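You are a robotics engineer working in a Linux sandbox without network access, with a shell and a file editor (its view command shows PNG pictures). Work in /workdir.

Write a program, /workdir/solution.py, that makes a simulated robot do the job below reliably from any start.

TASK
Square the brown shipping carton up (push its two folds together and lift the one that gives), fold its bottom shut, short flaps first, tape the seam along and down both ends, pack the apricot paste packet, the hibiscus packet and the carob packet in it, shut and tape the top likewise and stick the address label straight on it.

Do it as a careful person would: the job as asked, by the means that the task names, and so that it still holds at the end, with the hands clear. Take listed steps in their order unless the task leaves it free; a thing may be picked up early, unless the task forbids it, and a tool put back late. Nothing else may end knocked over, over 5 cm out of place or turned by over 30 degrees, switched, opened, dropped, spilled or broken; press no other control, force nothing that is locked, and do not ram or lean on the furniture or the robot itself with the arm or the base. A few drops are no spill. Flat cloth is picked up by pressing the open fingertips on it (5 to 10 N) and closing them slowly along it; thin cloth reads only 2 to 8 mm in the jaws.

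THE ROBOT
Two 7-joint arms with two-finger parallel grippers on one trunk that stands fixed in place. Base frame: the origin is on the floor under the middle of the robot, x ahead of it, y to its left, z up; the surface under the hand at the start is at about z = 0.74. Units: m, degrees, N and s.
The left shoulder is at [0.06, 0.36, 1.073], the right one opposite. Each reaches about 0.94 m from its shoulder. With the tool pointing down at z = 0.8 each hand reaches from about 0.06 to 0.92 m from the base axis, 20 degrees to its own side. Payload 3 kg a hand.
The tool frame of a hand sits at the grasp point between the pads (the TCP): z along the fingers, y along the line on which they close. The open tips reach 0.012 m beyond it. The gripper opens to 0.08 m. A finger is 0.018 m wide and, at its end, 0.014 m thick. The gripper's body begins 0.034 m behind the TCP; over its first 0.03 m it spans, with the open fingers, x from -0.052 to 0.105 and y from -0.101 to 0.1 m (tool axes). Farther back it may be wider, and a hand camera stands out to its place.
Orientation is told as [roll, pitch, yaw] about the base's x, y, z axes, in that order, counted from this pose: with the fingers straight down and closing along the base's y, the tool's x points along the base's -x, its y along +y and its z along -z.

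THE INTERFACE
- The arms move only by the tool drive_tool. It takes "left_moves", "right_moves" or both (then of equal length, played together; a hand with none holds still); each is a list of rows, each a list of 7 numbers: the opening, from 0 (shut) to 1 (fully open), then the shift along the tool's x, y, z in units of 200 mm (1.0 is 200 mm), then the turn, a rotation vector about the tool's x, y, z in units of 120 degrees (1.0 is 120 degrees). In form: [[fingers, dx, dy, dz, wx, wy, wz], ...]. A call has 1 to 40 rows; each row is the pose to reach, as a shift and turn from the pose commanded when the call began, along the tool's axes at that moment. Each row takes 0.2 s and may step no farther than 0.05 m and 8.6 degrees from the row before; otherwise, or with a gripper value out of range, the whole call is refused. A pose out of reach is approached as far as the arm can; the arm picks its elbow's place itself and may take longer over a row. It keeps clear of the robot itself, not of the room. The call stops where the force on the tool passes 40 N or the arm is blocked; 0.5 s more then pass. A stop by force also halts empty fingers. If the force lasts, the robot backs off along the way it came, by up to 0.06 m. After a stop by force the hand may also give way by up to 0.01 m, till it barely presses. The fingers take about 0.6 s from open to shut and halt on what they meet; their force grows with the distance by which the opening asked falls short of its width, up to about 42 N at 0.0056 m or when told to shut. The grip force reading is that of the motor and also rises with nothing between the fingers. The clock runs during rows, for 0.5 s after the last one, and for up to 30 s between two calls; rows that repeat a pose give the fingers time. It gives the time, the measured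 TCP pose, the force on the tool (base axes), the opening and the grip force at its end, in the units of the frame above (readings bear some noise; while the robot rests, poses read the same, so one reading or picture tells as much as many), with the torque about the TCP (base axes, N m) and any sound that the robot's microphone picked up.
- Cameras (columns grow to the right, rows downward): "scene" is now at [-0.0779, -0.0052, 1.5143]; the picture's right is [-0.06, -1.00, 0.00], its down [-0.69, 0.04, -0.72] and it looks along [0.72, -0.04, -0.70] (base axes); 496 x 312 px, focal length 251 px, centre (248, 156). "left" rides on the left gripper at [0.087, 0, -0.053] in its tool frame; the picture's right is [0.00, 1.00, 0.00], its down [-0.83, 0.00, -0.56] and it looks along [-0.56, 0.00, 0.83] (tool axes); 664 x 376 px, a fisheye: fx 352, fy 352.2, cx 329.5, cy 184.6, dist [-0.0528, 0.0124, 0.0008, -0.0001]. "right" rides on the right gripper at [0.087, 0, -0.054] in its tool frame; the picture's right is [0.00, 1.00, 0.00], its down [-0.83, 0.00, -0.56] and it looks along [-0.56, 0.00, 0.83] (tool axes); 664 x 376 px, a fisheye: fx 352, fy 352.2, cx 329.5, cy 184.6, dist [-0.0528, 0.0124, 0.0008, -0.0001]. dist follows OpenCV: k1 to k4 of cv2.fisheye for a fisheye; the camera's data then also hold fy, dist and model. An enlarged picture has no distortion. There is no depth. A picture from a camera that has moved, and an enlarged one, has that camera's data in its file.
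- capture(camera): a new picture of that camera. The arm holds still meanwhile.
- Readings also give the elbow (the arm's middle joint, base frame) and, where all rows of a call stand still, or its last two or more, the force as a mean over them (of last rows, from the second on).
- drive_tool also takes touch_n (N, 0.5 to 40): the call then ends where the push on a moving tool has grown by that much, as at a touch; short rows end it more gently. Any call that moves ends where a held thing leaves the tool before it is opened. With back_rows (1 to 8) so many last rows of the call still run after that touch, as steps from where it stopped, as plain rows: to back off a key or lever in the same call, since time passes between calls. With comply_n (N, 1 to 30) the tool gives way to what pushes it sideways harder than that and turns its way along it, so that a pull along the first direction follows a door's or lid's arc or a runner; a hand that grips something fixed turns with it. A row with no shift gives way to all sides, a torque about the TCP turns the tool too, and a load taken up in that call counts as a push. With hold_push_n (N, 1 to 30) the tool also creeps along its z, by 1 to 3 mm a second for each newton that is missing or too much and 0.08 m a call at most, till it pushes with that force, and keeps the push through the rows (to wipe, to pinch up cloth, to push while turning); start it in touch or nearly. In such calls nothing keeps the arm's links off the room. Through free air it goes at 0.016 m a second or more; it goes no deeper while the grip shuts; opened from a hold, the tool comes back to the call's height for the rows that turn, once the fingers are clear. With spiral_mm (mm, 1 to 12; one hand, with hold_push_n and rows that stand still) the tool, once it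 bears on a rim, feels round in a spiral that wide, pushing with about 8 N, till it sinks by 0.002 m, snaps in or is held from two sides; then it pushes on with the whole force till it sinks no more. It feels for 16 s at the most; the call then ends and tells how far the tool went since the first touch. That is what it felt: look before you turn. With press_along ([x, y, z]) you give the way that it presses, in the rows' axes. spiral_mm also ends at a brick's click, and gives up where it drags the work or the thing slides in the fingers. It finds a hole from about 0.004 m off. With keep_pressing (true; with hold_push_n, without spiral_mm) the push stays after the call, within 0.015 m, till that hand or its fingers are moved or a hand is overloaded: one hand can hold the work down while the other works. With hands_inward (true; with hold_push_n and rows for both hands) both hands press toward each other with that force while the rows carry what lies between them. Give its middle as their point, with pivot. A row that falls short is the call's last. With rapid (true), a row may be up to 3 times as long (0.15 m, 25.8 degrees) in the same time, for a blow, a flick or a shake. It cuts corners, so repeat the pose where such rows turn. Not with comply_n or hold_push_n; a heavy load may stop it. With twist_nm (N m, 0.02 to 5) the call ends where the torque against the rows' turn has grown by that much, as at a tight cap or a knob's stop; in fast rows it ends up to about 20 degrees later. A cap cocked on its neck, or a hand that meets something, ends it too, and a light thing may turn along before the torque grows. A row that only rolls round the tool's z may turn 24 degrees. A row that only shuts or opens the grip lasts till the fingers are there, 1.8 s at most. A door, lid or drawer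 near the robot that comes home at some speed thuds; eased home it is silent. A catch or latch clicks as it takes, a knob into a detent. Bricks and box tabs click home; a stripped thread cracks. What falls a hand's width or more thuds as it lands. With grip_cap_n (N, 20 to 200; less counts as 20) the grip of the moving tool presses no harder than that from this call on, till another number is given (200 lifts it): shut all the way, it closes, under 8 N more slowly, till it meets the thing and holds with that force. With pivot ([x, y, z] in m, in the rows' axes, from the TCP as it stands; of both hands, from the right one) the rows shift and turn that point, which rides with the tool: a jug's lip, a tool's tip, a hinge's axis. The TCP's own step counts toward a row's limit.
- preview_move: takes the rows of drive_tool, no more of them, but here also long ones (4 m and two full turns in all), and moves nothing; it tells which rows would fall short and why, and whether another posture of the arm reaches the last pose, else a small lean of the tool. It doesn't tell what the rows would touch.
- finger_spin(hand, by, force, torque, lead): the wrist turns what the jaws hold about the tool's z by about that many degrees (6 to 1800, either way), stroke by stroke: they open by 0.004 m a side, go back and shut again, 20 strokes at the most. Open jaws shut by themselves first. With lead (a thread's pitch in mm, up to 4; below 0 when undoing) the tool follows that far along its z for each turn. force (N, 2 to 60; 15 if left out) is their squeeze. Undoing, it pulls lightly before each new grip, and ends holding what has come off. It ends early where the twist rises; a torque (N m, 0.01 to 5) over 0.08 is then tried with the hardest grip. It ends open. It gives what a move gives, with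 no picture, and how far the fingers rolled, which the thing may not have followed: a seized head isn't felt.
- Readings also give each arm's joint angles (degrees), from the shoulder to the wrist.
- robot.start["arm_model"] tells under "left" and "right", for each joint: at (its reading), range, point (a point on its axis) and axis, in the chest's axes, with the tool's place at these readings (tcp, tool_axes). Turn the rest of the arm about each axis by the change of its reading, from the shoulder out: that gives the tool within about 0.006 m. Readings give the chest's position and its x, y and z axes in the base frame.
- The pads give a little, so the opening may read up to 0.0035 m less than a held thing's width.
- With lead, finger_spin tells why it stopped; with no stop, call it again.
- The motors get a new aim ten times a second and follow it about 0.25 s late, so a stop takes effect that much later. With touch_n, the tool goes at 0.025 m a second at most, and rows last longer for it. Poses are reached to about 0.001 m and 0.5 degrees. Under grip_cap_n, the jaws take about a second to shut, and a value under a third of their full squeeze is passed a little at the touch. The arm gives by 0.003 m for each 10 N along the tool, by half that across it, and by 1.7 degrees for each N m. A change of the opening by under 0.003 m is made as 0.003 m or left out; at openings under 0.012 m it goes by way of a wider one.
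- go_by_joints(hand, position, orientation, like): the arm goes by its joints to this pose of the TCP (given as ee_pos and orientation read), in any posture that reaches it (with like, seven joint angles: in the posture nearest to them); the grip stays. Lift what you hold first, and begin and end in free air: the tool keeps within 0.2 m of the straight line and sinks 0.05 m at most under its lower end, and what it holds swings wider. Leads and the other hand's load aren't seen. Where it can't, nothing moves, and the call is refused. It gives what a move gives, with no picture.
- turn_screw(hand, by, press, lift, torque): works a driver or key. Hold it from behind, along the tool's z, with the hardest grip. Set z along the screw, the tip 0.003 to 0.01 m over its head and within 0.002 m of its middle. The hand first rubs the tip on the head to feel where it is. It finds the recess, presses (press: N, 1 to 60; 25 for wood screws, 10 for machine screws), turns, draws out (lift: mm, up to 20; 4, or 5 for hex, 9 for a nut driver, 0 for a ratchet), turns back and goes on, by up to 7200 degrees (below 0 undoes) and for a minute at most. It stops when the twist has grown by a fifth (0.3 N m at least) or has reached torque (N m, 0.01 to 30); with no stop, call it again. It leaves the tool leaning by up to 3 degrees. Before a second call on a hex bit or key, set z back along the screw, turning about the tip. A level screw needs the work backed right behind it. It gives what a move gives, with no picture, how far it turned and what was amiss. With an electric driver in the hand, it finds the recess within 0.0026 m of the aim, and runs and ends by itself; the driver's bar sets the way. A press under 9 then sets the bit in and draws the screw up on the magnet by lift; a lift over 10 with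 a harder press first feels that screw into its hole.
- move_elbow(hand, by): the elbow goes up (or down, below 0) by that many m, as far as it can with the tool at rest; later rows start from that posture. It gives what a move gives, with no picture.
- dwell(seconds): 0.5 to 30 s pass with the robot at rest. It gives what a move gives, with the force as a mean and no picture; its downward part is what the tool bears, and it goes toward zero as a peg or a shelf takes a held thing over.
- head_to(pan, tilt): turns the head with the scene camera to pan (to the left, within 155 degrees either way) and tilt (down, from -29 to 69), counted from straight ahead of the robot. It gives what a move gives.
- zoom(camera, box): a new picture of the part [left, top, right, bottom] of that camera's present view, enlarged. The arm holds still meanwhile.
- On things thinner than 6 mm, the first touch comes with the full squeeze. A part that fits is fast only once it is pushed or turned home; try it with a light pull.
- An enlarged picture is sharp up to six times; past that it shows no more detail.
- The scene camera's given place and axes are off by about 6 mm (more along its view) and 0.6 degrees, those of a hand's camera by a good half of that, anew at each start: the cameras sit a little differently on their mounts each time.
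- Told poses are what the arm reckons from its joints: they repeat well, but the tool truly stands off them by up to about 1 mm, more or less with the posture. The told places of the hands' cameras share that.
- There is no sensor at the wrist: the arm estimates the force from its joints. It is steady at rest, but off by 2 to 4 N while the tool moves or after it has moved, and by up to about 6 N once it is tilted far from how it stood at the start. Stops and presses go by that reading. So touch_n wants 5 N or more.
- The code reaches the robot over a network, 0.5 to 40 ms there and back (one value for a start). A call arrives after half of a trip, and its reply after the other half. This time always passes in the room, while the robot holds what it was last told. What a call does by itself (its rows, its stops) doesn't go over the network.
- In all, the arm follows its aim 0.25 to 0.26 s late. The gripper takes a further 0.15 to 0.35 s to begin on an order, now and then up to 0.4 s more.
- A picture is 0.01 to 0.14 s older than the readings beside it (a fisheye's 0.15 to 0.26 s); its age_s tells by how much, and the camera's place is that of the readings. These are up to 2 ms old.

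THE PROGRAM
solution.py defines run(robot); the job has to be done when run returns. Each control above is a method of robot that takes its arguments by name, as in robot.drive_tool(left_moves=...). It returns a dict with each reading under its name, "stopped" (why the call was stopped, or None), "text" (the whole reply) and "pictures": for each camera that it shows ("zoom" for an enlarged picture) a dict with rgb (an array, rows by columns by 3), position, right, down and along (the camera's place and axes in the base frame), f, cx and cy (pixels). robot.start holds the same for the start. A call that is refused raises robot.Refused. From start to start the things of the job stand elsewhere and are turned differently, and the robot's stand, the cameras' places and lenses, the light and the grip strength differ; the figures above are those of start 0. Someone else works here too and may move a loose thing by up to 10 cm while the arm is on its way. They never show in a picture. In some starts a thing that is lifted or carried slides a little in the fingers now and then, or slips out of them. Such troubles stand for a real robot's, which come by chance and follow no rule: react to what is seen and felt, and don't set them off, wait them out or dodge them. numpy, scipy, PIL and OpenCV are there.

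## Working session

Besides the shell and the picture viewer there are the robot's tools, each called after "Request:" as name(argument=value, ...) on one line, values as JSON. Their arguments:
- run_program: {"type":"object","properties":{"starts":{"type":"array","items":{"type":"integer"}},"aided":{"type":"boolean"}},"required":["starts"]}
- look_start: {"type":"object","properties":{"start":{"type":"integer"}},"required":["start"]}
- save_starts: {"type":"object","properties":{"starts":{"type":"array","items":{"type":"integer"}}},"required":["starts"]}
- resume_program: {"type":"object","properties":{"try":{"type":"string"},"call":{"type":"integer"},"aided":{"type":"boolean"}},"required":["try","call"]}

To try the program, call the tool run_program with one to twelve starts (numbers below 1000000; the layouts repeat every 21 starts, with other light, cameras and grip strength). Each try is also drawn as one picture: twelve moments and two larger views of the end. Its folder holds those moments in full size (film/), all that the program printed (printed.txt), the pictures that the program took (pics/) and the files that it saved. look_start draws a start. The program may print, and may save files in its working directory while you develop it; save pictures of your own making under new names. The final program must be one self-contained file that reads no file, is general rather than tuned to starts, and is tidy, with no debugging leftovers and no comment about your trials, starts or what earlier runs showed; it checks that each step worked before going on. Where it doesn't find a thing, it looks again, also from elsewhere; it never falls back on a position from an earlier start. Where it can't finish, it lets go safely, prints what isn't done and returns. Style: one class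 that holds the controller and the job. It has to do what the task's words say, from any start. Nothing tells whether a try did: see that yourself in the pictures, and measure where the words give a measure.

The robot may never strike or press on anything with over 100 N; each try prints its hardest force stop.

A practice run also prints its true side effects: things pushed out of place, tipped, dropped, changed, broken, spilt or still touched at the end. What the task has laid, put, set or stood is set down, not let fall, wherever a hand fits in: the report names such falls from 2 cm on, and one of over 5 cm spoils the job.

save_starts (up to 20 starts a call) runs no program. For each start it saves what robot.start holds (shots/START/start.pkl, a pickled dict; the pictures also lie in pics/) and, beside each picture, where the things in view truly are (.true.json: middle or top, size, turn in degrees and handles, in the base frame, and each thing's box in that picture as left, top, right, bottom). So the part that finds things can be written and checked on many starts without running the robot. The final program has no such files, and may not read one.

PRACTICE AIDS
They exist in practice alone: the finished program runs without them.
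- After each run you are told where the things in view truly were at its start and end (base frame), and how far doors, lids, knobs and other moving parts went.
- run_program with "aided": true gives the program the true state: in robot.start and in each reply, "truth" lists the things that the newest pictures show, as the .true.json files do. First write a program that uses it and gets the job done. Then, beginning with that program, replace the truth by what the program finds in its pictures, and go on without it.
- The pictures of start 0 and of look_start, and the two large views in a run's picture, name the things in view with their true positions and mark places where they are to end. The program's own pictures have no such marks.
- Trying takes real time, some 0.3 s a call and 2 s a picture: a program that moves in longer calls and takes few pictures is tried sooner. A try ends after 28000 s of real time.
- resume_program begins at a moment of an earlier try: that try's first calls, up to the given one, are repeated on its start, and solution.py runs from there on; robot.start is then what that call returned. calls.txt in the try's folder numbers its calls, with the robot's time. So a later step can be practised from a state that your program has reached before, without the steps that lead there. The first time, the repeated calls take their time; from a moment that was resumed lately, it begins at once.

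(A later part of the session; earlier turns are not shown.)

```bash
cd /workdir && tail -32 runs/100_start62/calls.txt | tr '\n' ';'; echo; ls runs/100_start62/pics | grep png | sort -n | tail -8 | tr '\n' ' '; python - <<'E'
import cv2,glob,numpy as np,os
def pics(r,k=''): return sorted(glob.glob('runs/%s/pics/*%s.png'%(r,k)),key=lambda f:int(os.path.basename(f).split('_')[0]))
out=[]
for f in pics('100_start62','zoom')[-6:]:
    im=cv2.resize(cv2.imread(f),(620,420)); cv2.putText(im,os.path.basename(f),(5,25),0,0.8,(0,0,255),2); out.append(im)
cv2.imwrite('tmp/f62.png',np.vstack([np.hstack(out[:3]),np.hstack(out[3:])]))
out=[]
for s in (67,64,79,45,48,29,53,33,55,36,61,62):
    im=cv2.imread(pics('100_start%d'%s,'zoom')[-1]); im=cv2.resize(im,(470,380),interpolation=cv2.INTER_CUBIC); cv2.putText(im,str(s),(5,25),0,0.8,(0,0,255),2); out.append(im)
cv2.imwrite('tmp/ends.png',np.vstack([np.hstack(out[i:i+4]) for i in range(0,12,4)]))
E
```

```text
719 1420.1 s drive_tool;720 1421.6 s drive_tool;721 1426.0 s drive_tool;722 1428.9 s drive_tool;723 1430.7 s drive_tool;724 1432.3 s go_by_joints;725 1435.0 s go_by_joints;726 1437.0 s go_by_joints;727 1437.0 s zoom;728 1438.9 s drive_tool;729 1441.1 s go_by_joints;730 1443.2 s go_by_joints;731 1444.8 s go_by_joints;732 1446.7 s drive_tool;733 1448.5 s drive_tool;734 1450.2 s drive_tool;735 1454.5 s drive_tool;736 1455.3 s drive_tool;737 1457.8 s dwell;738 1459.1 s drive_tool;739 1460.3 s drive_tool;740 1461.6 s drive_tool;741 1462.7 s drive_tool;742 1464.7 s drive_tool;743 1466.3 s go_by_joints;744 1467.8 s go_by_joints;745 1469.7 s go_by_joints;746 1471.7 s go_by_joints;747 1471.8 s zoom;748 1475.5 s dwell;749 1475.5 s zoom;750 1479.5 s dwell;
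675_left.png 678_left.png 692_zoom.png 694_left.png 770_zoom.png 784_zoom.png 805_zoom.png 807_zoom.png 
```

View /workdir/tmp/f62.png

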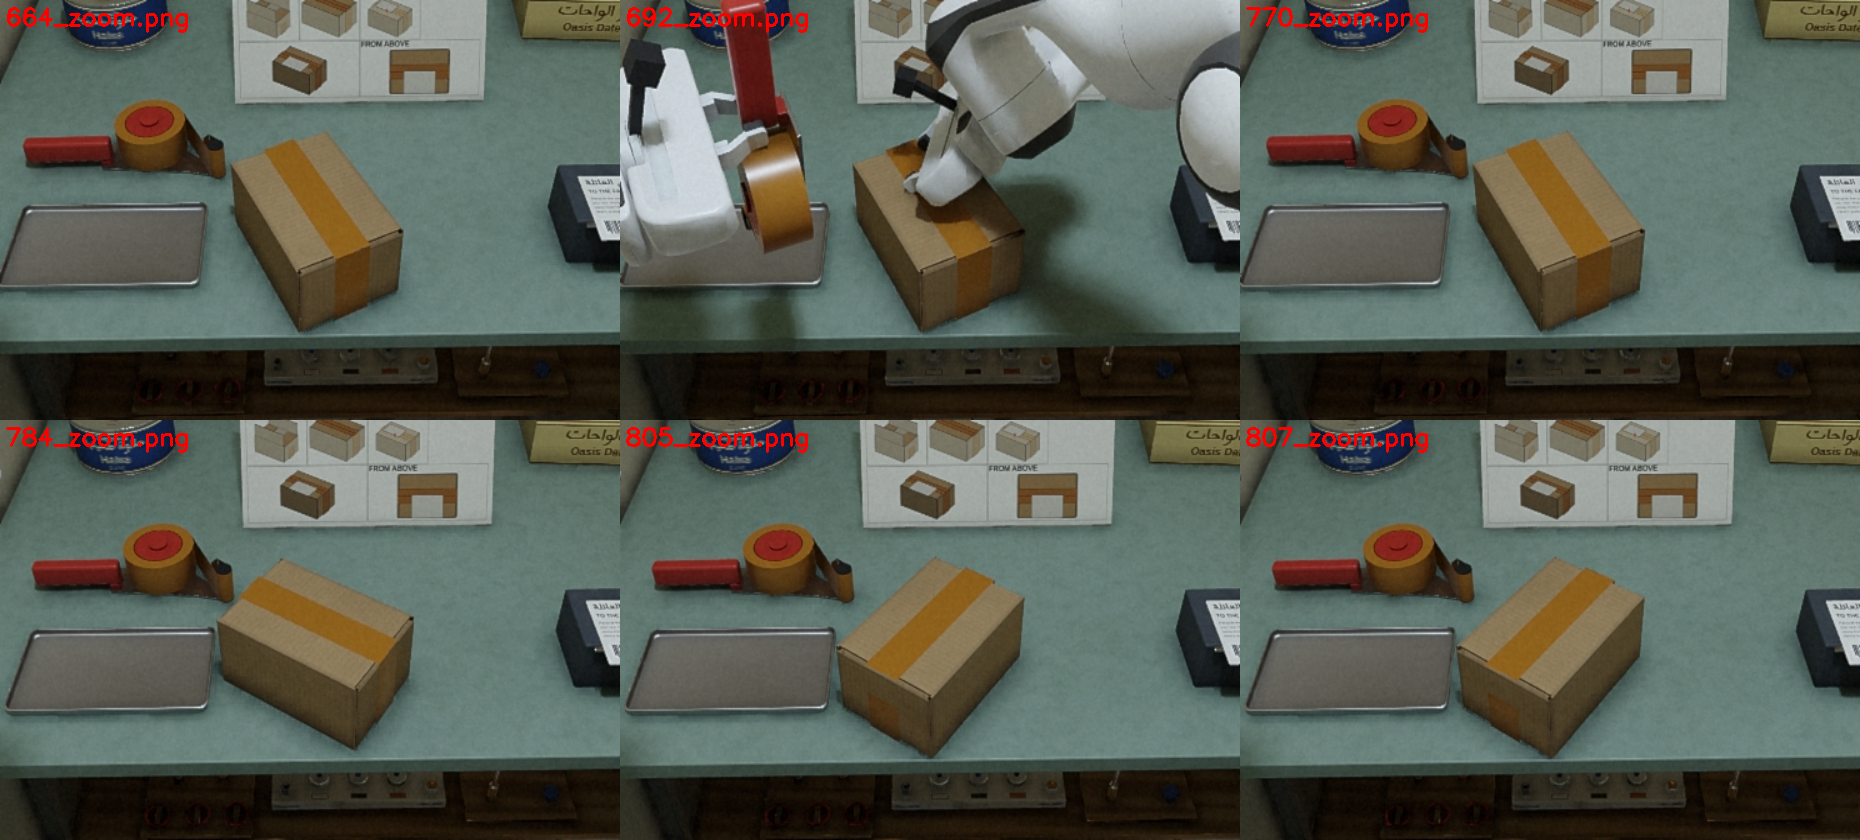

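View /workdir/tmp/ends.png

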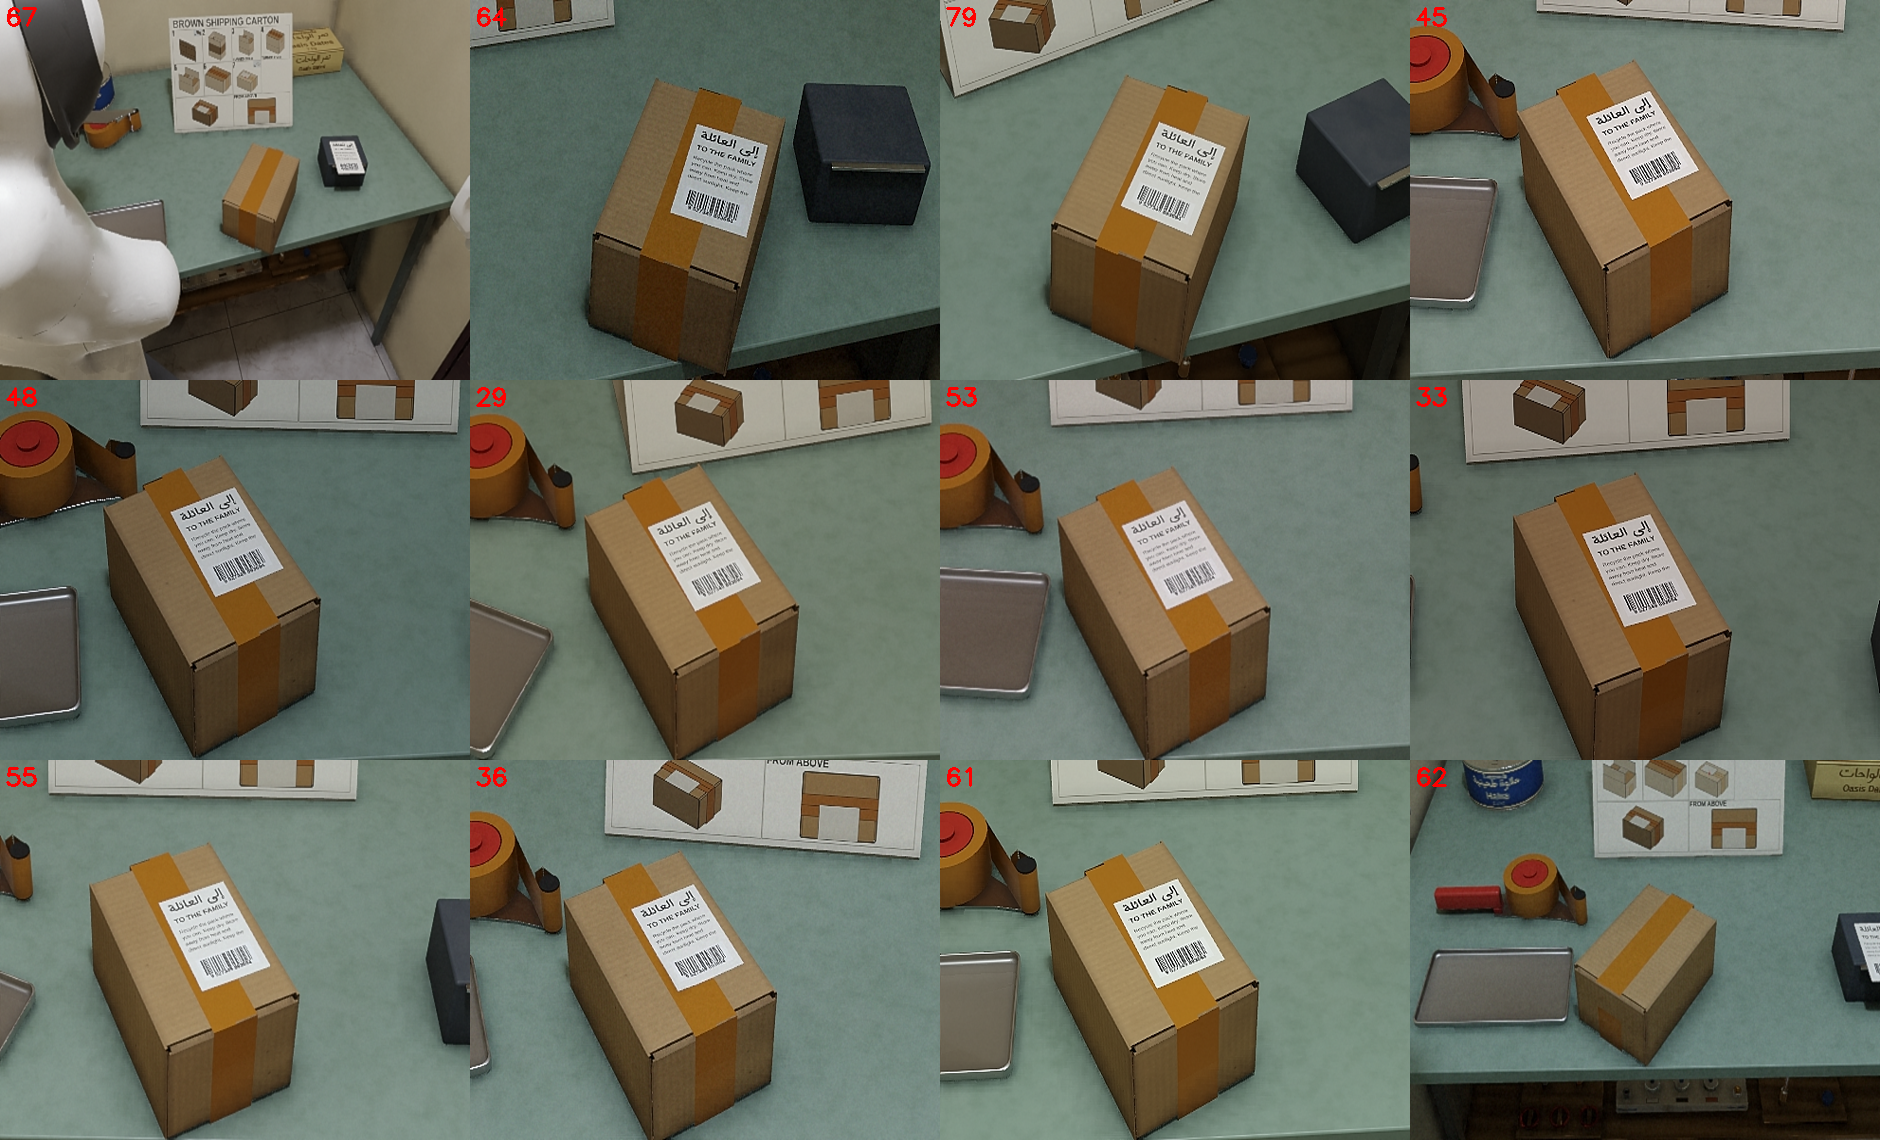

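```bash
cd /workdir && cmp solution.py runs/100_start62/solution.py && echo "same as tried"; grep -c "open(\|imwrite\|truth\|pickle" solution.py
```

```text
same as tried
0
```

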